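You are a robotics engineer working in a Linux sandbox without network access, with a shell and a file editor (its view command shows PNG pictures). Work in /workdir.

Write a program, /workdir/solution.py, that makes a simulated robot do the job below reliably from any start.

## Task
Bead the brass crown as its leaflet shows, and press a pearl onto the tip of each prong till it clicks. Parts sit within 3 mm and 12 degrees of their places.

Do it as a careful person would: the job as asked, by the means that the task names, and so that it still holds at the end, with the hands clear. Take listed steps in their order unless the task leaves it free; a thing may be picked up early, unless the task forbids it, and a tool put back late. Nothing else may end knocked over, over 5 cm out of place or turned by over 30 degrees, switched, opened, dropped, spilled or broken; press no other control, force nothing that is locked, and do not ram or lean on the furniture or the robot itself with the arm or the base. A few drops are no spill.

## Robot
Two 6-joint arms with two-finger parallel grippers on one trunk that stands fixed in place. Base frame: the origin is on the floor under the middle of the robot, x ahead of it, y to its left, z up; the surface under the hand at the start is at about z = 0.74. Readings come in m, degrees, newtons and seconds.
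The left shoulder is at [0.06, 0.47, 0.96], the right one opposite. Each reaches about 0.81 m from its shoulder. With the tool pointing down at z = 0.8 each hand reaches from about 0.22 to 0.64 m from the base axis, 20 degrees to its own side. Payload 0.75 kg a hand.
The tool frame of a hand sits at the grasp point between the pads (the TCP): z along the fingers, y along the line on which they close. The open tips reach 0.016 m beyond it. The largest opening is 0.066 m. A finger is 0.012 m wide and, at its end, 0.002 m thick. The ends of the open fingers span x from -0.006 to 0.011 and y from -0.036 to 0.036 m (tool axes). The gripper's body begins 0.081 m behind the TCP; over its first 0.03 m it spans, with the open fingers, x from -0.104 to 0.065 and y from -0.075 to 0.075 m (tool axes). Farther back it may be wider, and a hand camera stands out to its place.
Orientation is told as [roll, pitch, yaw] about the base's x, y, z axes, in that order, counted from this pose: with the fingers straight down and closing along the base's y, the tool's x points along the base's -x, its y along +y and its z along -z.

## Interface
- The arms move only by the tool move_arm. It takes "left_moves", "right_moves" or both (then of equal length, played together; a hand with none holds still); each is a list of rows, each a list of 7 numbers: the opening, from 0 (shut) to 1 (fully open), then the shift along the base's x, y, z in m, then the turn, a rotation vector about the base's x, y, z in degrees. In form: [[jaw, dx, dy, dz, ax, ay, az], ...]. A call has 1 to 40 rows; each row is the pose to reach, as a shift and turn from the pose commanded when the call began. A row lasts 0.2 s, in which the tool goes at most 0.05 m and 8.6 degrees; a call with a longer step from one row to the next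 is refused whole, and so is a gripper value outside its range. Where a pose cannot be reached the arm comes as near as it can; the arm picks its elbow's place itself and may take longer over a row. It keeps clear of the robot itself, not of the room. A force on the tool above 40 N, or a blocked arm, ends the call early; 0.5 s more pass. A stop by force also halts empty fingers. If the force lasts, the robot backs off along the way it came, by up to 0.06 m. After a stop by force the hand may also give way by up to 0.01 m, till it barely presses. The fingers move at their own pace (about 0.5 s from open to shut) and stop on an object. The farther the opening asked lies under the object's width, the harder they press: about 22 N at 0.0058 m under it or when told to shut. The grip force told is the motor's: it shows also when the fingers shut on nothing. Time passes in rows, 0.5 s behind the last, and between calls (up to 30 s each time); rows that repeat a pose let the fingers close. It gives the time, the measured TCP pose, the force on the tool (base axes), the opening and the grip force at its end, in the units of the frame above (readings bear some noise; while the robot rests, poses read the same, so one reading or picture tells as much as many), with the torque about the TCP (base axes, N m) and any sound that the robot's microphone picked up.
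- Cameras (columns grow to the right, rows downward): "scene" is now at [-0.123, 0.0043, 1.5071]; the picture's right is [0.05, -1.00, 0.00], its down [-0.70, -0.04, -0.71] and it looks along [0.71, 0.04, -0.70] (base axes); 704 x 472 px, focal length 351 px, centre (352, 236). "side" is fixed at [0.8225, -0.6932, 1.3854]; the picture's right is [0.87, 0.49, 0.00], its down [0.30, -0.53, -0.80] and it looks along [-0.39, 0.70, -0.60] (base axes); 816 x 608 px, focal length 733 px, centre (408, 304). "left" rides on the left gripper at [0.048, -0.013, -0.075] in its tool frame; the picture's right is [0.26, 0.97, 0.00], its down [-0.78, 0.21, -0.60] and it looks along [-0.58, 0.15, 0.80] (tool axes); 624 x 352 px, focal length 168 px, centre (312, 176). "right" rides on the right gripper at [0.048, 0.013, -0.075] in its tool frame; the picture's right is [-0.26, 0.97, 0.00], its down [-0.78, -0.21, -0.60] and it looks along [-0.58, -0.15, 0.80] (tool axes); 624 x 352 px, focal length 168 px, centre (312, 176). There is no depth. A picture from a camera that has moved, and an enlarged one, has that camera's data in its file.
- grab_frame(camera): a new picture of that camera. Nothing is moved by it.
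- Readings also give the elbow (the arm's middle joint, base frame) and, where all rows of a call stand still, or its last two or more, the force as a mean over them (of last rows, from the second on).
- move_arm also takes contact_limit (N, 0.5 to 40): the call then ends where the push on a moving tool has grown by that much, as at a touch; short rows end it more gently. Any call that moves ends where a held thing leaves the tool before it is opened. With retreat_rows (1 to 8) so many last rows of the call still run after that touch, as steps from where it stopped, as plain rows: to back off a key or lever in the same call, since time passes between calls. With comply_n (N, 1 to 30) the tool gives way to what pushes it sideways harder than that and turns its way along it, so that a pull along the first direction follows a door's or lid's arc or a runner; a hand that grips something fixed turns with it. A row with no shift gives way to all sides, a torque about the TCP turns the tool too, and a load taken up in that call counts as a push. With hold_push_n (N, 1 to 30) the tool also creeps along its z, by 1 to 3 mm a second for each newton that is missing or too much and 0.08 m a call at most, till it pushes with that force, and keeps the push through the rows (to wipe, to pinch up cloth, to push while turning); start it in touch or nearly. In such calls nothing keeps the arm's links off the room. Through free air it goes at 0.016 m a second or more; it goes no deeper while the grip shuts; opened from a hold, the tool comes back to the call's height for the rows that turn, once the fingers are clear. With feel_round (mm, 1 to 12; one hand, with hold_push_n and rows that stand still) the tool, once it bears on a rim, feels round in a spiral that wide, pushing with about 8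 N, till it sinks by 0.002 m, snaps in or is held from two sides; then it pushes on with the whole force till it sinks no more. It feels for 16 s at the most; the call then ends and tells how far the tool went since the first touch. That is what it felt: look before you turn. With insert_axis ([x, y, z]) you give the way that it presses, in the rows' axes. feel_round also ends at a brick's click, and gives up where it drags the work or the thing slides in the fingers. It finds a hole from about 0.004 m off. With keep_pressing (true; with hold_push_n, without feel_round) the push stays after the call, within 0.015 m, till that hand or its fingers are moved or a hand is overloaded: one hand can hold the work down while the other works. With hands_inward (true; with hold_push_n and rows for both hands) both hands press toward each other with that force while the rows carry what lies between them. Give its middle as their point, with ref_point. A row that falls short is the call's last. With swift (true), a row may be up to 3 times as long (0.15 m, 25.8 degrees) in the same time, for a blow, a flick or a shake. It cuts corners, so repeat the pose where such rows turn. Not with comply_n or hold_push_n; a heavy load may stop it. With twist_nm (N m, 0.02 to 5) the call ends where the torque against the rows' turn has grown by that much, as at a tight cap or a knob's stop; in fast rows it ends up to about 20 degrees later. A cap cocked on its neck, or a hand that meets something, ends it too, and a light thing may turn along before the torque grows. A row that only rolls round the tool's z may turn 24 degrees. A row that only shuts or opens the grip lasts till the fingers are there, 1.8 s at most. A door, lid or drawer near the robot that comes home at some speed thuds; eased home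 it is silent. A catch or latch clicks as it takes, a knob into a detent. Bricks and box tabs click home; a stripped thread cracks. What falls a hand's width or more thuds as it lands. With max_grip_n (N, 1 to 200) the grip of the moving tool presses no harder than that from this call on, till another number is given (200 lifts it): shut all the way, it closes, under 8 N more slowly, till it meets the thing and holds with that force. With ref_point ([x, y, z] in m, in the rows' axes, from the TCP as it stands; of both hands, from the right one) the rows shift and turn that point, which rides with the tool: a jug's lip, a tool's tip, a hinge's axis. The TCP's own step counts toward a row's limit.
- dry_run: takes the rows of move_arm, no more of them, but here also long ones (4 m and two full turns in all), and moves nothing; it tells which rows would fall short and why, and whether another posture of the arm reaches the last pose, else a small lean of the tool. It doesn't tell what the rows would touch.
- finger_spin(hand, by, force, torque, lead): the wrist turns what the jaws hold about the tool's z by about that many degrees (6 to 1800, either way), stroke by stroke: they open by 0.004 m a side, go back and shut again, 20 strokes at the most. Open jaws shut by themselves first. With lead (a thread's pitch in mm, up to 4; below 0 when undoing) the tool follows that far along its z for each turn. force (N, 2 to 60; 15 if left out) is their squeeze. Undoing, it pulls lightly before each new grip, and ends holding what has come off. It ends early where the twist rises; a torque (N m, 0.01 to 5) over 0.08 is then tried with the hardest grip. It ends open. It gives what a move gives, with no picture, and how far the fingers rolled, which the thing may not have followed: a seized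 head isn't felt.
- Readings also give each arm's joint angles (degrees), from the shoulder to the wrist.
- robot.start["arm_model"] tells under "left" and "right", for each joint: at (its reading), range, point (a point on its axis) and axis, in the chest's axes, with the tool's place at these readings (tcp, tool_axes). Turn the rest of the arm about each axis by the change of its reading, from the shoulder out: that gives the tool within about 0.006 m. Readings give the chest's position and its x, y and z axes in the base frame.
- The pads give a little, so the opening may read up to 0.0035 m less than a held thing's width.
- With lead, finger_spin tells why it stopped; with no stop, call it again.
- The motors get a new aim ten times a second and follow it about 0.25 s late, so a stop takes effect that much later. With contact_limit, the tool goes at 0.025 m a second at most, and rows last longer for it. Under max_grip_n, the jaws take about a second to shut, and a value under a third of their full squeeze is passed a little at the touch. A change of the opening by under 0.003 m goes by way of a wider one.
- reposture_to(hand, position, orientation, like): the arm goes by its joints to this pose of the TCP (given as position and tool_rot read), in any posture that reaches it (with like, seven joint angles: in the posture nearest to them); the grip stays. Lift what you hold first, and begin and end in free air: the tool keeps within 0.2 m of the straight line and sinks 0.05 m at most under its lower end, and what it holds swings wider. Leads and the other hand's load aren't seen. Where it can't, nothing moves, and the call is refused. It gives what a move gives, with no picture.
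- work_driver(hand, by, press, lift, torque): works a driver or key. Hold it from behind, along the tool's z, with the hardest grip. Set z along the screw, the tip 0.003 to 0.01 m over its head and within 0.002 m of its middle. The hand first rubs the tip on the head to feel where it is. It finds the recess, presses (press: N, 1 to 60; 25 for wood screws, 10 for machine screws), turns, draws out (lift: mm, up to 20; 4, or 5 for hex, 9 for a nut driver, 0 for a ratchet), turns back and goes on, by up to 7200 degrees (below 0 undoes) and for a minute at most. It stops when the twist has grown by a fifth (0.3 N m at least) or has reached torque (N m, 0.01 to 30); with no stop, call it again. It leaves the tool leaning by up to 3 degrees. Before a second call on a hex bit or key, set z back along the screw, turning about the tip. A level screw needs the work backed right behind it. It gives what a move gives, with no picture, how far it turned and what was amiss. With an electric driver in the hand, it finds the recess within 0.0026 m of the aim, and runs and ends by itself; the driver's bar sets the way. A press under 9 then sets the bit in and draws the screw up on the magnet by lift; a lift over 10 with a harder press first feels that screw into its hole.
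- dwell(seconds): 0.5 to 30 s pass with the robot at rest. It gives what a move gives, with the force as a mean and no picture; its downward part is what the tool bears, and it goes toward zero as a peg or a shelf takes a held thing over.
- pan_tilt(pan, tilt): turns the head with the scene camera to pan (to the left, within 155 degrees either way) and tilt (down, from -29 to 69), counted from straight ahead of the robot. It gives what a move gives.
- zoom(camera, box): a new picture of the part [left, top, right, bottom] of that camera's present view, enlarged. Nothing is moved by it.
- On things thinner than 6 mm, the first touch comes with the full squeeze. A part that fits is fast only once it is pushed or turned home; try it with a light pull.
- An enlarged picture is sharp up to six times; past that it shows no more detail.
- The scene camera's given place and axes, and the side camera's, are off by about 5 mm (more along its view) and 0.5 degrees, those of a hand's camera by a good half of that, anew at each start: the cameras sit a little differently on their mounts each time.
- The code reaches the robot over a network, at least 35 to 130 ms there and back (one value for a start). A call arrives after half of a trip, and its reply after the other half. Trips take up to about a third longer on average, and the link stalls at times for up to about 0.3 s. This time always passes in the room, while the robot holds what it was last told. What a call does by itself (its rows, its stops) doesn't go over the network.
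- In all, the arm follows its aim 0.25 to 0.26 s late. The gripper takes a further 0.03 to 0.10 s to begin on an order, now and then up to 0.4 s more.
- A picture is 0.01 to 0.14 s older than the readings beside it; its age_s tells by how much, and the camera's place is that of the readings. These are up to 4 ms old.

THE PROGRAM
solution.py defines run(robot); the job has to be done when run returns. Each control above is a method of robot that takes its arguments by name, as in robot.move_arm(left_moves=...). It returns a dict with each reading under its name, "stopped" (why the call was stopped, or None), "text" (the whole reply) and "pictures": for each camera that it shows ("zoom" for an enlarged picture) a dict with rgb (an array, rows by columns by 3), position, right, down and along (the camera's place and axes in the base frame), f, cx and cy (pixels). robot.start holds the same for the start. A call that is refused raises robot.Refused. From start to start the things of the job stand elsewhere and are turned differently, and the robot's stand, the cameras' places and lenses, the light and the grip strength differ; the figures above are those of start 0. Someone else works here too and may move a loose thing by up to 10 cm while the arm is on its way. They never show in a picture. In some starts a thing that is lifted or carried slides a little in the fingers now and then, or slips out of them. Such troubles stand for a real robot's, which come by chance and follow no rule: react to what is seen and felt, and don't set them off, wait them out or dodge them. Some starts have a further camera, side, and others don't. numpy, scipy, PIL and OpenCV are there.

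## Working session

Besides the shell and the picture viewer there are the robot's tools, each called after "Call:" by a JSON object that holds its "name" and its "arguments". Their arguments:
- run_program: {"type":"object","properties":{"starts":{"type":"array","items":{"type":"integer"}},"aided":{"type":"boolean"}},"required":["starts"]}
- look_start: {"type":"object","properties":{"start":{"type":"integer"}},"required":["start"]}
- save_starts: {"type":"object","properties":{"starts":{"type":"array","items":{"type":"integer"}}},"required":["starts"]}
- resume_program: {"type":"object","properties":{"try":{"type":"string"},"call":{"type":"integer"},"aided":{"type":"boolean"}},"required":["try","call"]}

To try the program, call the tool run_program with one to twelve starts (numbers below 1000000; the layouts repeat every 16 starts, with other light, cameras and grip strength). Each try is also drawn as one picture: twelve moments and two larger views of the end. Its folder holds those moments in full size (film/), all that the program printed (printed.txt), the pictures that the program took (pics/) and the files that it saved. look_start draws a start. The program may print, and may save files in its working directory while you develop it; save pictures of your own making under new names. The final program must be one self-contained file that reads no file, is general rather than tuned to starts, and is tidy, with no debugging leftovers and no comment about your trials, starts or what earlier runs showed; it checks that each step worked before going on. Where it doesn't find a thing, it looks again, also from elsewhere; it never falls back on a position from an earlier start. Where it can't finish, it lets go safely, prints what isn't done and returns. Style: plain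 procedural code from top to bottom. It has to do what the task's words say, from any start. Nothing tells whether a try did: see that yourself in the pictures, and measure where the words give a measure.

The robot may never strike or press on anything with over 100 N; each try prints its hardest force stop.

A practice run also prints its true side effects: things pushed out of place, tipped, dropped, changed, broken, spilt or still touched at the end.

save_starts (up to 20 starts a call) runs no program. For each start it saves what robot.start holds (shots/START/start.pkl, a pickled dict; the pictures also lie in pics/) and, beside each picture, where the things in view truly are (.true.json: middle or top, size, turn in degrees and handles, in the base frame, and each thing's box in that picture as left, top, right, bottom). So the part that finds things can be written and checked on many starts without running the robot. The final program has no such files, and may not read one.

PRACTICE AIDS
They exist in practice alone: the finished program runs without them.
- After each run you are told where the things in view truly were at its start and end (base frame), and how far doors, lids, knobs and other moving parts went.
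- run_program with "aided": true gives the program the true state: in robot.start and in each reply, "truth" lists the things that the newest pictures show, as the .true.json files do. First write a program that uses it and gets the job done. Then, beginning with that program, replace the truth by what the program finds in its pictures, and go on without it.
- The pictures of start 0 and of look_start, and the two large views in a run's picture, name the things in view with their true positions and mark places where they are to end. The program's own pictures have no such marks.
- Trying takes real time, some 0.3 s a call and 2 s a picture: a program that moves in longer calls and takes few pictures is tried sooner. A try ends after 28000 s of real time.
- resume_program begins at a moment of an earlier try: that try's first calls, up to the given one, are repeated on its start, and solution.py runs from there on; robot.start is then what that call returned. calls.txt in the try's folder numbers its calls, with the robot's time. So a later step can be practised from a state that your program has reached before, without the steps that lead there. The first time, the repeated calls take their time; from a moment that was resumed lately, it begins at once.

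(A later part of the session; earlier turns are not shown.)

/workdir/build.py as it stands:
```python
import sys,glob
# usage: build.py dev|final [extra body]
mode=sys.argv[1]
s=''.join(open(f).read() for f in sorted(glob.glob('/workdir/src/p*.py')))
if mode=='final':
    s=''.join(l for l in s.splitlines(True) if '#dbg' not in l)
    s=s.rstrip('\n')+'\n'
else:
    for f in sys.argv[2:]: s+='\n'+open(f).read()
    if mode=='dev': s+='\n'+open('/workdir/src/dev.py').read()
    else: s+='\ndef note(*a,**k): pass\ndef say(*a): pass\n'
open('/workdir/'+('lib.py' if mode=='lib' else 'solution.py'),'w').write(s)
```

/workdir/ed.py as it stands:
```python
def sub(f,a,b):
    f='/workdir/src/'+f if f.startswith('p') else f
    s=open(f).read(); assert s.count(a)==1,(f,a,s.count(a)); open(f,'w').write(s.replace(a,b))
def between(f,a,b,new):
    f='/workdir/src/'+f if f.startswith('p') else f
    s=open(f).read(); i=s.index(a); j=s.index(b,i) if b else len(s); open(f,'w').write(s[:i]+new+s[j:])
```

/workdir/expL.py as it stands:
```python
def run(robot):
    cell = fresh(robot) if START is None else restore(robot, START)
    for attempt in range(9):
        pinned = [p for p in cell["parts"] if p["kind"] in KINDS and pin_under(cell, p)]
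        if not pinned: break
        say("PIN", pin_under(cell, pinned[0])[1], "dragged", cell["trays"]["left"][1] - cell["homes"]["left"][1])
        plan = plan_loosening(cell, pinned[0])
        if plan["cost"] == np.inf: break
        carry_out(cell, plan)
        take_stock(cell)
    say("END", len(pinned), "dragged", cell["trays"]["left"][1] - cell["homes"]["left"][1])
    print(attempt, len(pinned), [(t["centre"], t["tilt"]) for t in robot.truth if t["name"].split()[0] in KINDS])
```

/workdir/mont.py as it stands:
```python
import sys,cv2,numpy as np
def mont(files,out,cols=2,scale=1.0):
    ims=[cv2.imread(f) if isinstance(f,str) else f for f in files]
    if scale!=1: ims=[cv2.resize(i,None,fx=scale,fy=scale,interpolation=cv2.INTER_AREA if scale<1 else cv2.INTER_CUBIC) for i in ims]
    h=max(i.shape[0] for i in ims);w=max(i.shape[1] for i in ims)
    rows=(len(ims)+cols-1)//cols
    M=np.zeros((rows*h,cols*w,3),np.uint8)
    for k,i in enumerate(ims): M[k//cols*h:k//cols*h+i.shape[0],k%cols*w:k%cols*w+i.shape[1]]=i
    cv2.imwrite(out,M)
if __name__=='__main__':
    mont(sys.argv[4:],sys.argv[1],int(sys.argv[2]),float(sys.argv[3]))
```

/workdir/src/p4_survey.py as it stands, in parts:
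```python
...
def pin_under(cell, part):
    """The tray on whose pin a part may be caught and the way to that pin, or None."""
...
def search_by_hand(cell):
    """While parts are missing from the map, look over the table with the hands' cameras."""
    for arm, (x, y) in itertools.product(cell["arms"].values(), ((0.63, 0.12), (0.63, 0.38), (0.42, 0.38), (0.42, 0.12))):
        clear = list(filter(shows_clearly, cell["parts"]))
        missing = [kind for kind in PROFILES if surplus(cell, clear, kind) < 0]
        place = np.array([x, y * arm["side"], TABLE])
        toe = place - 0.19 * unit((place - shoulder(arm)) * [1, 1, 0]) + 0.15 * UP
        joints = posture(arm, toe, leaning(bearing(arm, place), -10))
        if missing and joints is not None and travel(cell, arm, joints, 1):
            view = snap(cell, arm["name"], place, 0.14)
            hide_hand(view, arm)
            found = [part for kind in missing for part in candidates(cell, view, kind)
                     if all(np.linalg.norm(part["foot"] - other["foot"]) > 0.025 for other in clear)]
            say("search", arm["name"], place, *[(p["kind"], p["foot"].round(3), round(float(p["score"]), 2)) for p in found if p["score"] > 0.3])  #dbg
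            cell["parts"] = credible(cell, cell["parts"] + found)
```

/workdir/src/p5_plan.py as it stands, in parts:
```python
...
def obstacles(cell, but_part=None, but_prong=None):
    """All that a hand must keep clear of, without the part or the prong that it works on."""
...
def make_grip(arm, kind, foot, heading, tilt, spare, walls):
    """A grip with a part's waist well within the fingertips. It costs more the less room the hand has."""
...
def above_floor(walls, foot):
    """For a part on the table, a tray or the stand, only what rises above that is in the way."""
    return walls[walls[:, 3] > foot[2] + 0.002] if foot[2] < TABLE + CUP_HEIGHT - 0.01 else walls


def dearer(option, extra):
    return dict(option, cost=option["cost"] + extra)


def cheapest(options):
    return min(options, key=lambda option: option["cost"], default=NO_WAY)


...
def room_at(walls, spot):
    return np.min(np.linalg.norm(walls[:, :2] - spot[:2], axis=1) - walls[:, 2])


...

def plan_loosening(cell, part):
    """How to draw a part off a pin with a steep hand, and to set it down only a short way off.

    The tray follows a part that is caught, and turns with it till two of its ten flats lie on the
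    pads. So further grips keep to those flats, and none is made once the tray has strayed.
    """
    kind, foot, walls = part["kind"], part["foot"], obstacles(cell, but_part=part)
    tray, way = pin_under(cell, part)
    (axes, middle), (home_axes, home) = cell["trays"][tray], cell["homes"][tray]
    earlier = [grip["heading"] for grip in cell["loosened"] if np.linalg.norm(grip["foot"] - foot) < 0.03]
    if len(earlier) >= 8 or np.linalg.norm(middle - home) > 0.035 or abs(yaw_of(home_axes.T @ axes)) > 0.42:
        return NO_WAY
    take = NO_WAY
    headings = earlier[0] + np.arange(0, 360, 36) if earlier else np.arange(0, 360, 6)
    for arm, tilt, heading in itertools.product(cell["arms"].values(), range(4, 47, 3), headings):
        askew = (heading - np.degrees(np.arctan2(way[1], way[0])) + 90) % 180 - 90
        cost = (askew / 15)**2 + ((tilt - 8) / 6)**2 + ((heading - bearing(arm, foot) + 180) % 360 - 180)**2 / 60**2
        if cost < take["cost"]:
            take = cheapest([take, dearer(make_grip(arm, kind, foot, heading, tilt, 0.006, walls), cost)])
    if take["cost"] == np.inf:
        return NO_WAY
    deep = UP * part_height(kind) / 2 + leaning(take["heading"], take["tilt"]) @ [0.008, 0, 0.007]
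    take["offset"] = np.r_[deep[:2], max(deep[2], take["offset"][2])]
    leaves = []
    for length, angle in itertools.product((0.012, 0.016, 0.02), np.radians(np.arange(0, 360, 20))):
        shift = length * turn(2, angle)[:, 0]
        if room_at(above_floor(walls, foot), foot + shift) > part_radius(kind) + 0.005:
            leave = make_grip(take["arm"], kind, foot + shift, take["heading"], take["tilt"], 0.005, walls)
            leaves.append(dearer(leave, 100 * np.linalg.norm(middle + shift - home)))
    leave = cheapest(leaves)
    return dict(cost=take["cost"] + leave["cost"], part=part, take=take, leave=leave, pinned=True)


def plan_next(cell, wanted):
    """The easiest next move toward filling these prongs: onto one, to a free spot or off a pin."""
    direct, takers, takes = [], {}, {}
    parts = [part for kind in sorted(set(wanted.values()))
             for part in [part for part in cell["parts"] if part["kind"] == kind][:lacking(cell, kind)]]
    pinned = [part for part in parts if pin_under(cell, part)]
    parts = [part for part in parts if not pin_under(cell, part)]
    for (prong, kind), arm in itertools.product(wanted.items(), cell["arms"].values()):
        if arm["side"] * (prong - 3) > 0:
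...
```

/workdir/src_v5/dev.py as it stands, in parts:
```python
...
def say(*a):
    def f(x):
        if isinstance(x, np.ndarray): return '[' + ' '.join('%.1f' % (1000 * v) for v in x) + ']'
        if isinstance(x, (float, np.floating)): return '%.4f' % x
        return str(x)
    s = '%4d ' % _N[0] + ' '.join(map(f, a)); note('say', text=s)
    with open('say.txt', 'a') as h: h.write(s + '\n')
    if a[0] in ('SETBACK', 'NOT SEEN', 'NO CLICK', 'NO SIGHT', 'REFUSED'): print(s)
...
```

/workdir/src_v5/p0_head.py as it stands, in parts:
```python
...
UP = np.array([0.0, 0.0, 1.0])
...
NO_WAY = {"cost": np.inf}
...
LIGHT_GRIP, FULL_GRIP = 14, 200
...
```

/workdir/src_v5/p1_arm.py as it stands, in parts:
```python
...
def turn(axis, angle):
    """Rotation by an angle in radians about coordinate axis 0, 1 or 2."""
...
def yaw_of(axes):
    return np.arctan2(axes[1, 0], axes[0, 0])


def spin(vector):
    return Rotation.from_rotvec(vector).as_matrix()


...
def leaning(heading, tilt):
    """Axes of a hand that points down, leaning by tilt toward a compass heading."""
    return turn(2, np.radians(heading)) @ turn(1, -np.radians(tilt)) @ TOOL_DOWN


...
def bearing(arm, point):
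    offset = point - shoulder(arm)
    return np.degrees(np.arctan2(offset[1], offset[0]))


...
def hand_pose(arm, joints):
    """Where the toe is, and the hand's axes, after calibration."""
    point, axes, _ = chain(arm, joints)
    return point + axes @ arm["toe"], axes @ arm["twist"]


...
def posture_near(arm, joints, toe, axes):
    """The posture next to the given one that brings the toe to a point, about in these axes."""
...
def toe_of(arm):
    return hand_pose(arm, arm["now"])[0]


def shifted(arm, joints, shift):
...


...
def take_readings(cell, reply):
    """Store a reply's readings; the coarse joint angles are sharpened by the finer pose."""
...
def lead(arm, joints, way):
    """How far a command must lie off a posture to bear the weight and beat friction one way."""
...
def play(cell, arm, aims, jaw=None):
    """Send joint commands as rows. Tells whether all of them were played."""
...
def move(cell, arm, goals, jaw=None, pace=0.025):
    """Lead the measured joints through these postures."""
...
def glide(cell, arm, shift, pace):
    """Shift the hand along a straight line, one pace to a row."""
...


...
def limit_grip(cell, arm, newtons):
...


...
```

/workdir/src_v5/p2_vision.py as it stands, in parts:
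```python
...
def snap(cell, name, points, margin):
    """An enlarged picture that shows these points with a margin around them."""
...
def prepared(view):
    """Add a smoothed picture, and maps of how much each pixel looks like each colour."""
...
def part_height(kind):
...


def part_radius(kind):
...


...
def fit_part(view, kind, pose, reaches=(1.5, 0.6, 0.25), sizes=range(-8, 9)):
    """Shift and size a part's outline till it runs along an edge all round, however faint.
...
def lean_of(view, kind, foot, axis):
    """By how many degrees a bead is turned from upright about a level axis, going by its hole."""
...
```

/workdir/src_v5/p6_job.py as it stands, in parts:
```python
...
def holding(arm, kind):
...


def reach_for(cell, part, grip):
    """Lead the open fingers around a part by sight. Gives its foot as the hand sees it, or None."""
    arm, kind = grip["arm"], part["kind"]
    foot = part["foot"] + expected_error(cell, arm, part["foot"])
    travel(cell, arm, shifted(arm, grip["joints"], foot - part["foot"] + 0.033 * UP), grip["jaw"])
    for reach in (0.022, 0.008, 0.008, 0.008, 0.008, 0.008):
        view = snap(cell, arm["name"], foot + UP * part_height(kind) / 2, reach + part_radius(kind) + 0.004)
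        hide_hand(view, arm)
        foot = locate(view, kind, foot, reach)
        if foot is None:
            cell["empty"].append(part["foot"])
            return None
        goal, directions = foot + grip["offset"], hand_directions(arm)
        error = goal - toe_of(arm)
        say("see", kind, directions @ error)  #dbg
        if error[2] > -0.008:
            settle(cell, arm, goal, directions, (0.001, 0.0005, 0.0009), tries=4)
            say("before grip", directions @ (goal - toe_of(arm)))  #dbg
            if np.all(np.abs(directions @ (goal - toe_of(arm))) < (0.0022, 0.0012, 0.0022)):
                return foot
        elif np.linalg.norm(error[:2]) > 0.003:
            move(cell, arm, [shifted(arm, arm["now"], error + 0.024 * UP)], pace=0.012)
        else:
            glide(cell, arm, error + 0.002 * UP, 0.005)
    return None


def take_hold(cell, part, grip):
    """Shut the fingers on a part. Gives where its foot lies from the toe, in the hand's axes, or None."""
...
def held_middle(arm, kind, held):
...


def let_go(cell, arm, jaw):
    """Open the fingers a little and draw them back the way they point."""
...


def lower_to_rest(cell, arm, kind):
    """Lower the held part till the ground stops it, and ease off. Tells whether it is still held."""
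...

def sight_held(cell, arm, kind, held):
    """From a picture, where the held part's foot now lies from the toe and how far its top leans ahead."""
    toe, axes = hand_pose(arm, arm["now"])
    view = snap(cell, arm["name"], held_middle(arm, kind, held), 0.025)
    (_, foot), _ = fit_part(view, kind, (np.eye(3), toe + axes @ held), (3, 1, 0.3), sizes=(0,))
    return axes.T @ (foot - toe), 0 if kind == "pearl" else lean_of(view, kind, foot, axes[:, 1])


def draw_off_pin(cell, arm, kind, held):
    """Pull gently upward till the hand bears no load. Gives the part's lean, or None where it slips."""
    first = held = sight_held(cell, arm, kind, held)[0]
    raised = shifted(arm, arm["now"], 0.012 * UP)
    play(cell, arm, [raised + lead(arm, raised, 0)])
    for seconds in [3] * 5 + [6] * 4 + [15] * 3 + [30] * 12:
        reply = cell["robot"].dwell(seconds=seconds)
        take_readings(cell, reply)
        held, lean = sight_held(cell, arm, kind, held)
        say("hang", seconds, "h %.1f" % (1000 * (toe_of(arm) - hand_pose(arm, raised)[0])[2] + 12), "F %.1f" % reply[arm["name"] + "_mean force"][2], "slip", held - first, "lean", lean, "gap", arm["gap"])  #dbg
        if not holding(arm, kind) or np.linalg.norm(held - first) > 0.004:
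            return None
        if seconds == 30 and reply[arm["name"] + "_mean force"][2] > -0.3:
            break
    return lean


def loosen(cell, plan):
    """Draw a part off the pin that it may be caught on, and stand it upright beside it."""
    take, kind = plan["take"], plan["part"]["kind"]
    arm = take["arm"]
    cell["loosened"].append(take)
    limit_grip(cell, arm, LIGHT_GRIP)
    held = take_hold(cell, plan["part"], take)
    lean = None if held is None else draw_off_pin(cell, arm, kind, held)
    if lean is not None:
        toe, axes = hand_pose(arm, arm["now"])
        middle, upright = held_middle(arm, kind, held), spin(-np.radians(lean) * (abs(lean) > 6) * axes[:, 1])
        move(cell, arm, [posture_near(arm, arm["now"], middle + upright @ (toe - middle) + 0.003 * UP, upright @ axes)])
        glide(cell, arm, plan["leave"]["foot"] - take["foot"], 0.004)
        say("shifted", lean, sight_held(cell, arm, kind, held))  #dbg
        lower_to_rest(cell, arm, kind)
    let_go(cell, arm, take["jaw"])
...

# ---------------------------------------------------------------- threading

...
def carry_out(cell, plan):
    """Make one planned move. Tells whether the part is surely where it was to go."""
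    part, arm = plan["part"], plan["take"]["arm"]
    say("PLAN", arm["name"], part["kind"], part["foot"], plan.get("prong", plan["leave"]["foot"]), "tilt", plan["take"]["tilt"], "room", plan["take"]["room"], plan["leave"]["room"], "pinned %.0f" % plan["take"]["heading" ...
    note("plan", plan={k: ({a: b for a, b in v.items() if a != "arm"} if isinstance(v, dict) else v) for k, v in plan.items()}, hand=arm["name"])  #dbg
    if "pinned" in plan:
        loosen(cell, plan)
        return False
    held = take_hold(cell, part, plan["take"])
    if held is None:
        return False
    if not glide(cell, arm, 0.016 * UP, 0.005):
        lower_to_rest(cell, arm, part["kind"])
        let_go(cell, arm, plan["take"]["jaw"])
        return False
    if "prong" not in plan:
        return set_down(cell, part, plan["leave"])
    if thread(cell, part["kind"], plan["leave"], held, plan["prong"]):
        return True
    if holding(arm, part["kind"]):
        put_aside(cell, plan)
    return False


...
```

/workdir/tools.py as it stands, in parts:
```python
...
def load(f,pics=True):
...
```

View /workdir/runs/057_start82/film.png

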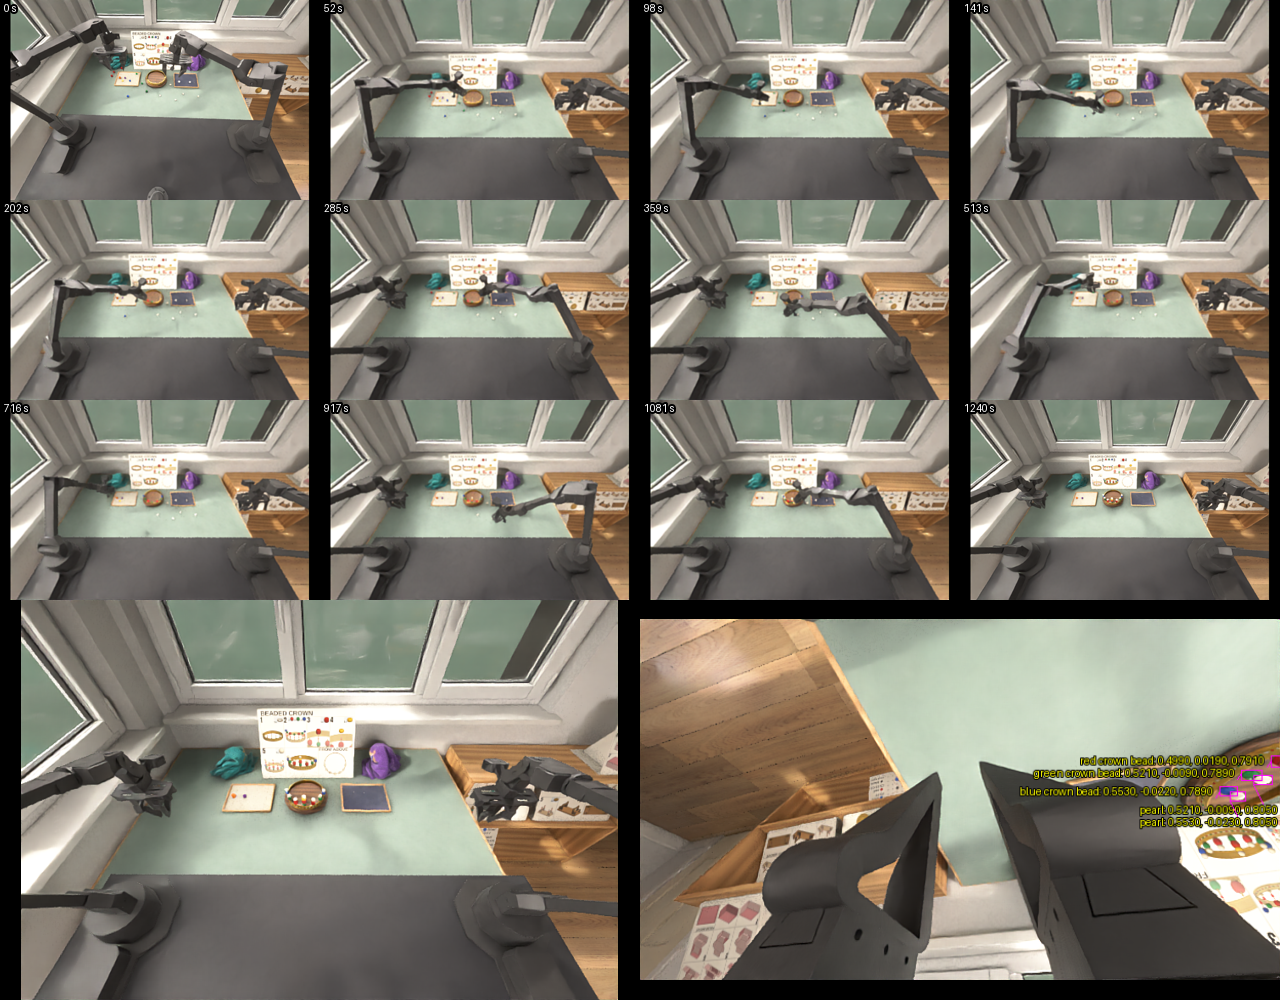

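```bash
cd /workdir && python3 t16.py 057_start82 385 432 | cut -c1-140 | grep -v "^[0-9]* zoom"; python3 t16.py 057_start82 479 495 | cut -c1-140 | grep -v "^[0-9]* zoom"
```

```text
385 move right t845.5 rows3 p[496.2  42.8 846.5] F[8.5, 10.3, 0.0] g14.3  
386 move right t846.8 rows3 p[496.1  42.7 846.5] F[4.2, 6.1, -1.7] g14.3  
387 move right t848.0 rows3 p[496.   42.8 846.4] F[3.2, 4.6, -1.1] g14.3  
388 move right t849.3 rows3 p[497.1  41.8 846.5] F[4.8, 6.4, -1.2] g14.3  
389 move right t850.5 rows3 p[496.9  43.3 846.7] F[6.3, 8.0, -1.2] g14.3  
390 move right t851.8 rows3 p[496.3  42.3 846. ] F[0.9, 0.8, -1.4] g14.3  
   >> aligned [0.3 -0.1 2.5]
391 move right t853.8 rows6 p[496.3  42.1 837.7] F[1.8, 1.9, 5.2] g14.3  
   crown [0.5734 0.0546 0.7806] 0.79 215
   >> lowered [-0.9 0.1 -5.2] held [-1.2 0.1 0.5]
393 move right t855.6 rows3 p[496.4  42.3 837. ] F[-10.9, -12.3, 5.1] g14.3  snap
   >> pressed None 0 snap [-10.9, -12.3, 5.1]
394 move right t856.7 rows2 p[496.3  42.5 836.8] F[0.9, 1.3, -1.6] g14.3  
395 move right t858.1 rows4 p[496.1  42.8 836.9] F[1.4, 2.1, -1.7] g23.3  
396 move right t860.2 rows7 p[487.9  33.2 861. ] F[13.6, 17.2, -5.7] g23.3  
   >> PLAN right pearl [427.8 -159.0 740.0] 4 tilt 38 room 0.0270 0.0107 
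   travel 0.78
397 move right t865.8 rows16 p[ 424.8 -166.3  782.6] F[-2.7, -1.7, 4.4] g31.3  
   locate share 0.62 like 1.00 [ 0.4251 -0.1546  0.7401] [-1.9 -0.9  1.2]
   >> see pearl [-4.9 -1.1 -32.5]
399 move right t867.4 rows3 p[ 422.8 -172.2  772.5] F[3.5, 0.0, 3.9] g31.3  
   locate share 0.55 like 1.00 [ 0.4245 -0.1548  0.7399] [-0.6 -0.2 -0.3]
   >> see pearl [-0.1 2.4 -22.6]
401 move right t869.9 rows7 p[ 422.1 -170.5  751.2] F[-6.3, -4.9, 6.3] g31.3  
   locate share 0.48 like 1.00 [ 0.424  -0.1525  0.7395] [-0.5  2.3 -0.4]
   >> see pearl [0.3 2.7 -1.7]
403 move right t871.5 rows3 p[ 422.1 -169.4  749.1] F[-0.7, -0.1, 5.5] g31.3  
404 move right t872.8 rows3 p[ 420.6 -167.1  749.3] F[0.3, 1.2, 0.5] g31.3  
405 move right t874.0 rows3 p[ 420.  -167.1  749. ] F[-0.8, -0.2, -1.2] g31.3  
406 move right t875.3 rows3 p[ 421.6 -168.5  749.4] F[2.1, -0.1, -1.2] g31.3  
   >> before grip [-1.6 1.3 -0.5]
   locate share 0.55 like 1.00 [ 0.4259 -0.1541  0.7395] [ 1.9 -1.6 -0. ]
   >> see pearl [-1.1 -1.2 -0.6]
408 move right t876.9 rows3 p[ 421.8 -167.2  749.9] F[-0.5, -1.1, -2.1] g31.2  
409 move right t878.1 rows3 p[ 422.1 -167.5  750. ] F[2.9, 4.8, 0.1] g31.3  
410 move right t879.6 rows4 p[ 422.2 -166.5  750.7] F[1.8, 1.7, -1.2] g30.8  
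411 move right t880.8 rows3 p[ 422.1 -166.4  750.7] F[0.3, 0.7, 0.1] g31.2  
   >> before grip [-3.4 -1.9 -2.3]
   locate share 0.54 like 1.00 [ 0.4261 -0.1521  0.7406] [0.2 2.1 1.1]
   >> see pearl [-2.0 -0.6 -1.1]
413 move right t882.4 rows3 p[ 422.2 -165.9  751.1] F[-1.0, 0.4, 0.8] g31.3  
414 move right t883.6 rows3 p[ 423.2 -165.7  751.8] F[1.5, 0.4, -0.8] g30.9  
415 move right t884.9 rows3 p[ 423.6 -165.6  752.3] F[1.5, 1.6, -0.7] g31.4  
416 move right t886.2 rows3 p[ 423.9 -166.   753. ] F[0.4, 1.6, 0.5] g31.4  
   >> before grip [-4.9 1.0 -3.9]
   locate share 0.53 like 1.00 [ 0.4279 -0.1521  0.7419] [1.7 0.  1.3]
   >> see pearl [-3.4 -0.3 -2.6]
418 move right t887.7 rows3 p[ 424.4 -166.4  753.2] F[-5.1, -4.8, 9.6] g31.4  
419 move right t889.0 rows3 p[ 424.2 -166.9  753.2] F[1.9, 1.3, -1.4] g31.4  
420 move right t890.3 rows3 p[ 424.  -167.2  753.1] F[0.8, 2.2, 0.4] g31.4  
421 move right t891.5 rows3 p[ 424.3 -167.8  753.2] F[1.5, 0.9, -1.1] g31.4  
   >> before grip [-3.0 1.5 -2.5]
   >> SETBACK 2 -0.6361 
   travel 0.78
422 move right t897.5 rows26 p[ 293.9 -480.2  962.3] F[9.4, -0.4, -0.2] g31.5  
   crown [0.5739 0.0559 0.7829] 0.81 326
   >> survey pe82 pe81 pe76 pe76 pe75 pe75 pu65 or62
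   >> PLAN right pearl [370.1 -98.6 740.0] 4 tilt 38 room 0.0270 0.0107 
   travel 0.78
427 move right t916.5 rows30 p[ 368.  -113.1  782.7] F[-2.6, -2.5, 4.8] g31.5  
   locate share 0.34 like 1.00 [ 0.3644 -0.0967  0.7407] [-3.9  2.7  1.7]
   >> see pearl [-2.4 3.5 -32.0]
429 move right t918.0 rows3 p[ 363.5 -113.7  772.9] F[1.4, 1.5, 4.0] g31.5  
   locate share 0.19 like 1.00 [ 0.3655 -0.0979  0.7401] [ 1.1 -1.2 -0.7]
   >> SETBACK 3 1.6056 
   travel 0.78
431 move right t925.0 rows30 p[ 293.2 -480.9  961.7] F[6.2, 0.5, -1.1] g31.5  
   crown [0.5737 0.0559 0.783 ] 0.78 325
479 move left t1009.2 rows7 p[508.4 110.8 841. ] F[10.2, -10.0, -7.1] g23.1  
   >> PLAN right pearl [427.8 -159.0 740.0] 4 tilt 38 room 0.0270 0.0107 
   travel 0.78
480 move left t1015.3 rows22 p[308.  448.5 963.9] F[9.8, -0.9, 0.1] g23.1  
   travel 0.78
481 move right t1022.2 rows30 p[ 415.6 -165.2  780.5] F[-5.0, -5.7, 4.8] g31.5  
   locate share 0.06 like 1.00 [ 0.4209 -0.1542  0.7608] [-6.2 -0.5 21.9]
   >> SETBACK 4 2.7966 
   travel 0.78
483 move right t1029.2 rows30 p[ 294.4 -479.4  962.4] F[8.7, 0.5, 0.6] g31.5  
   crown [0.5751 0.0568 0.7811] 0.83 327
   >> survey pe82 pe81 pe74 pu64 or61 pe61
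   >> PLAN right pearl [427.9 -159.1 740.0] 4 tilt 38 room 0.0270 0.0107 
   travel 0.78
488 move right t1043.4 rows25 p[ 432.  -168.8  780.7] F[-6.3, -4.2, 5.2] g31.5  
   locate share 0.56 like 1.00 [ 0.4132 -0.1408  0.7519] [-13.9  13.   13. ]
   >> see pearl [8.2 16.7 -18.7]
490 move right t1045.2 rows4 p[ 418.3 -156.5  783.7] F[9.2, 5.3, -6.9] g31.5  
   locate share 0.60 like 1.00 [ 0.4137 -0.1398  0.7497] [ 0.5  1.  -2.2]
   >> see pearl [1.7 -0.2 -24.0]
492 move right t1047.6 rows7 p[ 419.1 -155.5  761.1] F[-7.8, -5.6, 7.8] g31.2  
   locate share 0.58 like 0.98 [ 0.4156 -0.1402  0.7504] [ 1.9 -0.5  0.7]
   >> see pearl [0.7 -1.7 -0.6]
494 move right t1049.1 rows3 p[ 419.6 -155.6  760.9] F[-1.7, -0.8, 0.7] g31.3  
495 move right t1050.3 rows3 p[ 420.1 -155.7  760.7] F[-4.1, -2.6, 2.0] g31.3  
```

```bash
cd /workdir && python3 - <<'E'
from tools import *
for d in sorted(glob.glob('runs/057*')+glob.glob('runs/016*')):
    L=load(d.split('/')[-1],False); big=[]; n=0; first=True
    for e in L:
        if e['tag']=='call': n=e['n']
        if e['tag']=='plan': first=True; kind=e['plan']['part']['kind']
        if e['tag']=='track':
            s=1000*np.linalg.norm(e['shift'])
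            if s>(2.5 if first else 1.2): big.append((n,kind[:2],'F' if first else '',(1000*e['shift']).round(1).tolist()))
            first=False
    heard=set(str(e['r'].get('heard')) for e in L if e['tag']=='call')
    print(d[5:],big,heard-{'None','snap'})
E
grep -h "pressed" runs/057*/say.txt | awk '{print $3,$4,$5}' | sort | uniq -c; grep -h -c "clicked on" runs/057*/say.txt | tr '\n' ' '; grep -h search runs/057*/say.txt; sed -n '/260 SETBACK/,+8p' runs/057_start82/say.txt | cut -c1-150;  grep -h "survey" runs/057_start82/say.txt | cut -c1-150
```

```text
016_start17 [] set()
016_start18 [] set()
016_start19 [] set()
016_start20 [(422, 'pe', 'F', [-2.7, -0.2, -1.9])] set()
016_start22 [] set()
016_start23 [] set()
016_start24 [] set()
016_start25 [] set()
016_start27 [] set()
016_start28 [] set()
016_start29 [] set()
016_start31 [] set()
057_start82 [] set()
057_start86 [] set()
057_start87 [] set()
057_start88 [] set()
057_start91 [(434, 'pe', 'F', [-2.5, 0.1, -1.8])] set()
057_start93 [] set()
057_start94 [(109, 're', 'F', [-2.2, -0.1, -1.6])] set()
057_start95 [] set()
      3 0 6 snap
      1 1 8 [-7.1,
      1 1 8 [-7.3,
      1 1 8 [-9.8,
      1 1 8 snap
      1 None 0 [-2.4,
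      1 None 0 [-2.9,
      1 None 0 [-3.2,
      1 None 0 [-5.8,
      1 None 0 [-6.8,
      1 None 0 [-7.9,
      1 None 0 [-9.5,
      1 None 0 [0.1,
      1 None 0 [1.4,
      1 None 0 [3.2,
     52 None 0 snap
0 0 0 0 0 0 0 0  267 search left [630.0 120.0 740.0]
 269 search left [630.0 380.0 740.0] ('yellow', array([0.544, 0.365, 0.746]), 0.55)
 260 SETBACK 1 33.1353 loosening
 265 survey pe82 pe81 pe76 pe76 pe76 pe76 pe75 gr64 pu63 or61 re55 ye43
 267 search left [630.0 120.0 740.0]
 269 search left [630.0 380.0 740.0] ('yellow', array([0.544, 0.365, 0.746]), 0.55)
 269 PLAN left green [634.1 242.0 746.0] [415.0 105.0 740.0] tilt 28 room 0.0032 0.0438 
 271 see green [-0.4 -2.7 -30.8]
 273 see green [-0.8 -1.5 -0.3]
 275 before grip [0.2 -0.4 -0.1]
 276 gap 0.0144
  13 survey pe82 pe82 pe77 pe77 pe75 pe75 pe73 pu70 gr66 or61 re61 bl60 gr59 bl57 re57 re55 gr55 ye44
 265 survey pe82 pe81 pe76 pe76 pe76 pe76 pe75 gr64 pu63 or61 re55 ye43
 312 survey pe81 pe81 pe76 pe75 pe75 pe75 pe74 pu63 or61 re55 ye46
 340 survey pe81 pe81 pe76 pe76 pe75 pe75 pe75 pu65 or61 ye44
 367 survey pe82 pe81 pe76 pe75 pe75 pe75 pe75 pu65 or59
 426 survey pe82 pe81 pe76 pe76 pe75 pe75 pu65 or62
 435 survey pe82 pe81 pe75 pe75 pe74 pu65 or61 pe61
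 487 survey pe82 pe81 pe74 pu64 or61 pe61
 607 survey pu61 or59
```

```bash
cd /workdir && python3 - <<'E'
from tools import *
for r in ('057_start82','057_start95'):
    L=load(r,False)
    for e in [e for e in L if e['tag']=='survey'][:3]:
        print(r,np.round(1000*e['trays']['left'][1][:2]).tolist(),round(float(np.degrees(yaw_of(e['trays']['left'][0]))),1),[(p['kind'][:2],(1000*p['foot'][:2]).round().tolist()) for p in e['parts'] if p['kind'] in('yellow','green','orange')])
E
grep -E "pinned|hang 3 " runs/057_start82/say.txt runs/057_start95/say.txt | cut -c20-140
```

```text
057_start82 [575.0, 296.0] 0.0 [('gr', [444.0, 124.0]), ('or', [576.0, 363.0]), ('gr', [524.0, 169.0]), ('gr', [627.0, 228.0]), ('ye', [544.0, 334.0])]
057_start82 [574.0, 298.0] 0.0 [('gr', [634.0, 242.0]), ('or', [574.0, 366.0]), ('ye', [543.0, 336.0])]
057_start82 [574.0, 298.0] 0.0 [('or', [574.0, 366.0]), ('ye', [542.0, 336.0])]
057_start95 [592.0, 269.0] 3.4 [('gr', [632.0, 339.0]), ('or', [588.0, 336.0]), ('gr', [647.0, 384.0]), ('gr', [643.0, 256.0]), ('ye', [432.0, 196.0])]
057_start95 [590.0, 268.0] 4.4 [('gr', [615.0, 333.0]), ('or', [585.0, 335.0]), ('ye', [432.0, 196.0])]
057_start95 [590.0, 268.0] 4.4 [('or', [586.0, 335.0]), ('ye', [433.0, 196.0])]
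y.txt: 209 PLAN left green [627.2 228.3 746.0] [633.2 238.7 746.0] tilt 16 room 0.0048 0.0046 pinned 0
y.txt: 224 hang 3 h 1.3 F -6.0 slip [-0.2 0.0 -0.1] lean 0 gap 0.0149
y.txt: 226 hang 3 h 2.5 F -5.3 slip [-0.1 -0.0 -0.1] lean 0 gap 0.0149
y.txt: 228 hang 3 h 3.3 F -5.3 slip [-0.1 -0.0 -0.1] lean 0 gap 0.0149
y.txt: 230 hang 3 h 4.4 F -4.9 slip [-0.2 -0.0 -0.1] lean 0 gap 0.0149
y.txt: 232 hang 3 h 5.2 F -4.3 slip [-0.2 0.0 -0.2] lean -2 gap 0.0149
y.txt: 181 PLAN left green [632.1 338.8 746.0] [617.1 333.3 746.0] tilt 7 room 0.0053 0.0065 pinned 6
y.txt: 193 hang 3 h 2.4 F -6.4 slip [-0.1 -0.0 -0.1] lean 0 gap 0.0155
y.txt: 195 hang 3 h 3.5 F -5.3 slip [-0.1 -0.0 -0.1] lean 0 gap 0.0155
y.txt: 197 hang 3 h 4.5 F -4.8 slip [-0.1 -0.0 -0.1] lean 0 gap 0.0155
y.txt: 199 hang 3 h 5.4 F -4.3 slip [-0.1 -0.0 -0.1] lean 0 gap 0.0155
y.txt: 201 hang 3 h 5.8 F -3.8 slip [-0.1 -0.0 -0.1] lean 0 gap 0.0155
```

```bash
cd /workdir && python3 build.py lib && cat > t44.py <<'E'
# full truth trace of hangs: bead centre in the hand's frame relative to the first look, and slip seen with free size
from tools import *
import sys
for r in sys.argv[1:]:
  for d in sorted(glob.glob(f'runs/{r}*')):
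    L=load(d.split('/')[-1]); print('==',d); P=None; out=[]; t=0
    for e in L:
        if e['tag']=='call': t=e['r'].get('time',t)
        if e['tag']=='plan':
            if out: print('  ',' | '.join(out)); out=[]
            P=e['plan'] if 'pinned' in e['plan'] else None; first=None
        if P and e['tag']=='locate': foot=e['foot']
        if P and e['tag']=='snap' and e['truth'] and e['arm'] and e['arm']['jaw']==0:
            a=e['arm']; toe,axes=hand_pose(a,a['now']); k=P['part']['kind']
            b=min([b for b in e['truth'] if b['name'].startswith(k)],key=lambda b:np.linalg.norm(np.array(b['centre'])-toe))
            c=1000*axes.T@(np.array(b['centre'])-toe)
            v=prepared(e['view'])
            if first is None: held=axes.T@(foot-toe)
            (_,f),share=fit_part(v,k,(np.eye(3),toe+axes@held),(3,1,0.3)); held=axes.T@(f-toe)
            if first is None: first=c; t0=t; h0=held
            out.append('%d: %.0f,%.0f (%.1f,%.1f %.2f) t%d'%(t-t0,*(c-first)[::2],*(1000*(held-h0))[::2],share,b['tilt'])+(' LOST' if a['gap']<0.01 else ''))
    if out: print('  ',' | '.join(out))
E
python3 t44.py 056 | cut -c1-620
```

```text
== runs/056_start10
   0: 0,0 (0.0,0.0 0.56) t2 | 4: 1,1 (0.8,2.4 0.51) t2 | 8: -0,3 (-0.3,3.5 0.47) t4 | 11: -3,4 (-3.5,5.4 0.52) t6 | 15: -14,6 (3.7,-4.2 0.16) t9 LOST
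== runs/056_start26
   0: 0,0 (0.0,0.0 0.23) t0 | 4: 0,0 (4.3,-5.9 0.46) t1 | 8: 1,0 (4.2,-5.8 0.44) t1 | 12: 1,0 (4.3,-6.0 0.45) t1
== runs/056_start37
   0: 0,0 (0.0,0.0 0.47) t0 | 4: 1,0 (1.2,1.4 0.45) t3 | 8: 2,1 (1.1,3.2 0.44) t3 | 12: 4,2 (2.8,3.6 0.45) t5
   0: 0,0 (0.0,0.0 0.43) t3 | 4: -2,3 (-2.2,2.5 0.48) t2 | 8: -2,4 (-2.3,3.3 0.45) t2 | 12: -2,4 (-2.2,3.7 0.44) t3 | 15: -2,4 (-2.3,4.7 0.46) t3 | 19: -2,5 (-2.2,5.1 0.45) t3 | 26: -5,7 (-4.8,6.5 0.48) t4 | 33: -4,7 (-4.8,6.6 0.47) t4 | 39: -4,7 (-4.8,6.6 0.49) t4 | 46: -4,6 (-4.8,6.5 0.47) t4 | 62: -18,14 (-5.6,3.6 0.16) t0 LOST
== runs/056_start5
   0: 0,0 (0.0,0.0 0.44) t1 | 4: -1,0 (0.0,0.2 0.45) t2 | 8: -1,0 (0.2,0.1 0.44) t2 | 12: 0,-0 (0.1,-0.1 0.42) t2 | 16: 0,-0 (0.2,0.1 0.44) t1 | 20: 0,1 (0.1,-0.2 0.43) t1 | 27: 0,0 (0.0,0.1 0.46) t1 | 34: 0,0 (0.0,0.0 0.43) t1 | 41: 0,0 (0.1,0.2 0.45) t1 | 48: 0,1 (0.4,-0.4 0.45) t1 | 64: 0,1 (0.3,-0.0 0.43) t1 | 80: 0,0 (0.2,-0.0 0.45) t1 | 96: -0,-0 (0.1,0.1 0.45) t1 | 127: -0,0 (0.0,0.2 0.46) t1 | 158: -17,13 (-12.4,16.7 0.17) t0 LOST
== runs/056_start58
   0: 0,0 (0.0,0.0 0.56) t1 | 4: -0,0 (0.4,0.1 0.49) t1 | 8: -1,1 (0.4,0.5 0.47) t2 | 12: -1,1 (0.3,0.7 0.48) t3 | 16: -0,1 (0.1,1.1 0.48) t5 | 20: -0,1 (0.0,1.6 0.48) t6 | 27: 0,1 (-0.4,2.8 0.46) t9 | 33: 1,2 (0.1,3.8 0.44) t11 | 40: 2,3 (1.2,5.3 0.37) t14
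== runs/056_start69
   0: 0,0 (0.0,0.0 0.52) t2 | 4: -12,5 (-9.4,22.9 0.19) t2 LOST
   0: 0,0 (0.0,0.0 0.49) t2 | 4: -1,0 (-0.7,0.9 0.43) t2 | 8: -1,2 (-1.2,2.0 0.46) t4 | 12: -1,1 (-1.1,2.6 0.47) t7 | 15: -1,2 (-1.0,2.8 0.42) t9 | 19: -2,3 (-1.6,4.1 0.43) t11 | 26: -6,4 (-8.9,10.1 0.41) t20 | 33: -6,6 (-5.8,6.7 0.37) t28 | 39: -6,5 (-4.1,6.1 0.31) t36 | 46: -55,17 (-16.0,29.5 0.21) t90 LOST
```

```bash
cd /workdir && python3 - <<'E'
from ed import *
between('p5_plan.py','def plan_loosening','def plan_next','''def plan_loosening(cell, part):
    """How to draw a part off a pin with a steep hand, and to set it down only a short way off.

    A part that is caught turns the tray till two of its ten flats lie on the pads, so the grips keep
    to those flats. They close along the line to the pin and across it by turns.
    """
    kind, foot, walls = part["kind"], part["foot"], obstacles(cell, but_part=part)
    tray, way = pin_under(cell, part)
    (axes, middle), (home_axes, home) = cell["trays"][tray], cell["homes"][tray]
    strayed, to_pin = yaw_of(home_axes.T @ axes), np.degrees(np.arctan2(way[1], way[0]))
    earlier = [heading for name, heading in cell["loosened"] if name == kind]
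    if len(earlier) >= 12 or np.linalg.norm(middle - home) > 0.047 or abs(strayed) > 0.5:
        return NO_WAY
    take = NO_WAY
    for arm, tilt, flat in itertools.product(cell["arms"].values(), range(4, 47, 3), range(0, 360, 36)):
        heading = flat + (earlier[-1] if earlier else to_pin)
        askew = (heading - to_pin + 90 * (len(earlier) * ALTERNATE + FIRST)) % 180 - 90
        cost = (askew / 18)**2 + ((tilt - 8) / 6)**2 + ((heading - bearing(arm, foot) + 180) % 360 - 180)**2 / 60**2
        if cost < take["cost"]:
            take = cheapest([take, dearer(make_grip(arm, kind, foot, heading, tilt, 0.006, walls), cost)])
    if take["cost"] == np.inf:
        return NO_WAY
    deep = UP * part_height(kind) / 2 + leaning(take["heading"], take["tilt"]) @ [0.008, 0, 0.007]
    take["offset"] = np.r_[deep[:2], max(deep[2], take["offset"][2])]
    leaves = []
    for length, angle in itertools.product((0.012, 0.016, 0.02), np.radians(np.arange(0, 360, 20))):
        spot = foot + length * turn(2, angle)[:, 0]
        if room_at(above_floor(walls, foot), spot) > part_radius(kind) + 0.005:
            leaves.append(dearer(make_grip(take["arm"], kind, spot, take["heading"], take["tilt"], 0.005, walls), 100 * length))
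    leave = cheapest(leaves)
    return dict(cost=take["cost"] + leave["cost"], part=part, take=take, leave=leave, tray=tray)


''')
between('p6_job.py','def sight_held','# ---------------------------------------------------------------- threading','''def sight_held(cell, arm, kind, held):
    """From a picture, where the held part's foot now lies from the toe and how far its top leans ahead."""
    toe, axes = hand_pose(arm, arm["now"])
    view = snap(cell, arm["name"], held_middle(arm, kind, held), 0.025)
    (_, foot), _ = fit_part(view, kind, (np.eye(3), toe + axes @ held), (3, 1, 0.3))
    return axes.T @ (foot - toe), 0 if kind == "pearl" else lean_of(view, kind, foot, axes[:, 1])


def draw_off_pin(cell, arm, kind, held):
    """Pull gently upward till the hand bears no load. Gives the part's lean, or None where it slips or stays."""
    first = held = sight_held(cell, arm, kind, held)[0]
    raised = shifted(arm, arm["now"], 0.012 * UP)
    play(cell, arm, [raised + lead(arm, raised, 0)])
    for seconds in [2] * 6 + [4] * 8 + [8] * 5 + [15] * 24:
        reply = cell["robot"].dwell(seconds=seconds)
        take_readings(cell, reply)
        held, lean = sight_held(cell, arm, kind, held)
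        say("hang", seconds, "h %.1f" % (1000 * (toe_of(arm) - hand_pose(arm, raised)[0])[2] + 12), "F %.1f" % reply[arm["name"] + "_mean force"][2], "slip", held - first, "lean", lean, "gap", arm["gap"])  #dbg
        if not holding(arm, kind) or np.linalg.norm(held - first) > 0.0045:
            break
        if seconds == 15 and reply[arm["name"] + "_mean force"][2] > -0.3:
            return lean
    return None


def loosen(cell, plan):
    """Draw a part off the pin that it may be caught on, and stand it upright beside it.

    A tray that has followed the part out of its place is first led back by it.
    """
    take, kind = plan["take"], plan["part"]["kind"]
    (tray_axes, tray_middle), (home_axes, home) = cell["trays"][plan["tray"]], cell["homes"][plan["tray"]]
    arm, heading, back, lean = take["arm"], take["heading"], home_axes @ tray_axes.T, None
    limit_grip(cell, arm, FORCES[len(cell["loosened"]) % 2])
    held = take_hold(cell, plan["part"], take)
    if held is not None:
        if np.linalg.norm(tray_middle - home) > 0.012 or abs(yaw_of(back)) > 0.17:
            toe, axes = hand_pose(arm, arm["now"])
            toe = toe + home + back @ (take["foot"] - tray_middle) - take["foot"] + 0.002 * UP
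            move(cell, arm, [posture_near(arm, arm["now"], toe, back @ axes)], pace=0.006)
            heading += np.degrees(yaw_of(back))
            say("led back", arm["gap"])  #dbg
        lean = draw_off_pin(cell, arm, kind, held)
    if lean is not None:
        toe, axes = hand_pose(arm, arm["now"])
        middle, upright = held_middle(arm, kind, held), spin(-np.radians(lean) * (abs(lean) > 6) * axes[:, 1])
        move(cell, arm, [posture_near(arm, arm["now"], middle + upright @ (toe - middle) + 0.003 * UP, upright @ axes)])
        glide(cell, arm, plan["leave"]["foot"] - take["foot"], 0.004)
        say("shifted", lean, sight_held(cell, arm, kind, held))  #dbg
        lower_to_rest(cell, arm, kind)
    let_go(cell, arm, take["jaw"])
    limit_grip(cell, arm, FULL_GRIP)
    cell["loosened"].append((kind, heading))


''')
s=open('src/p6_job.py').read().replace('"pinned" in plan','"tray" in plan'); open('src/p6_job.py','w').write(s)
sub('p6_job.py','(0.0022, 0.0012, 0.0022)','(0.0022, 0.0017, 0.0022)')
sub('p4_survey.py','''                     if all(np.linalg.norm(part["foot"] - other["foot"]) > 0.025 for other in clear)]''','''                     if all(np.linalg.norm(part["foot"] - other["foot"]) > (0.04 if other["kind"] == kind else 0.02)
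                            for other in cell["parts"])]''')
sub('p4_survey.py','found = [part for kind in missing for part in','found = [dict(part, doubt=0.035) for kind in missing for part in')
sub('p6_job.py','for reach in (0.022, 0.008,','for reach in (part.get("doubt", 0.022), 0.008,')
E
sed -i "s/'pinned' in e\['plan'\]/'tray' in e['plan']/" t42.py t44.py; sed -i 's/range(9)/range(7)/' expL.py
cat >> expL.py <<'E'
    say("YAW", np.degrees(yaw_of(cell["homes"]["left"][0].T @ cell["trays"]["left"][0])))
E
sed -i 's/    print(attempt, len(pinned).*/    print(attempt, len(pinned), [t["tilt"] for t in robot.truth if t["name"].split()[0] in KINDS])/' expL.py
echo "START=None;KINDS=('red',);ALTERNATE=0;FIRST=0;FORCES=(200,200)" > st.py; python3 build.py dev expcommon.py st.py expL.py
```

```text
(no output)
```

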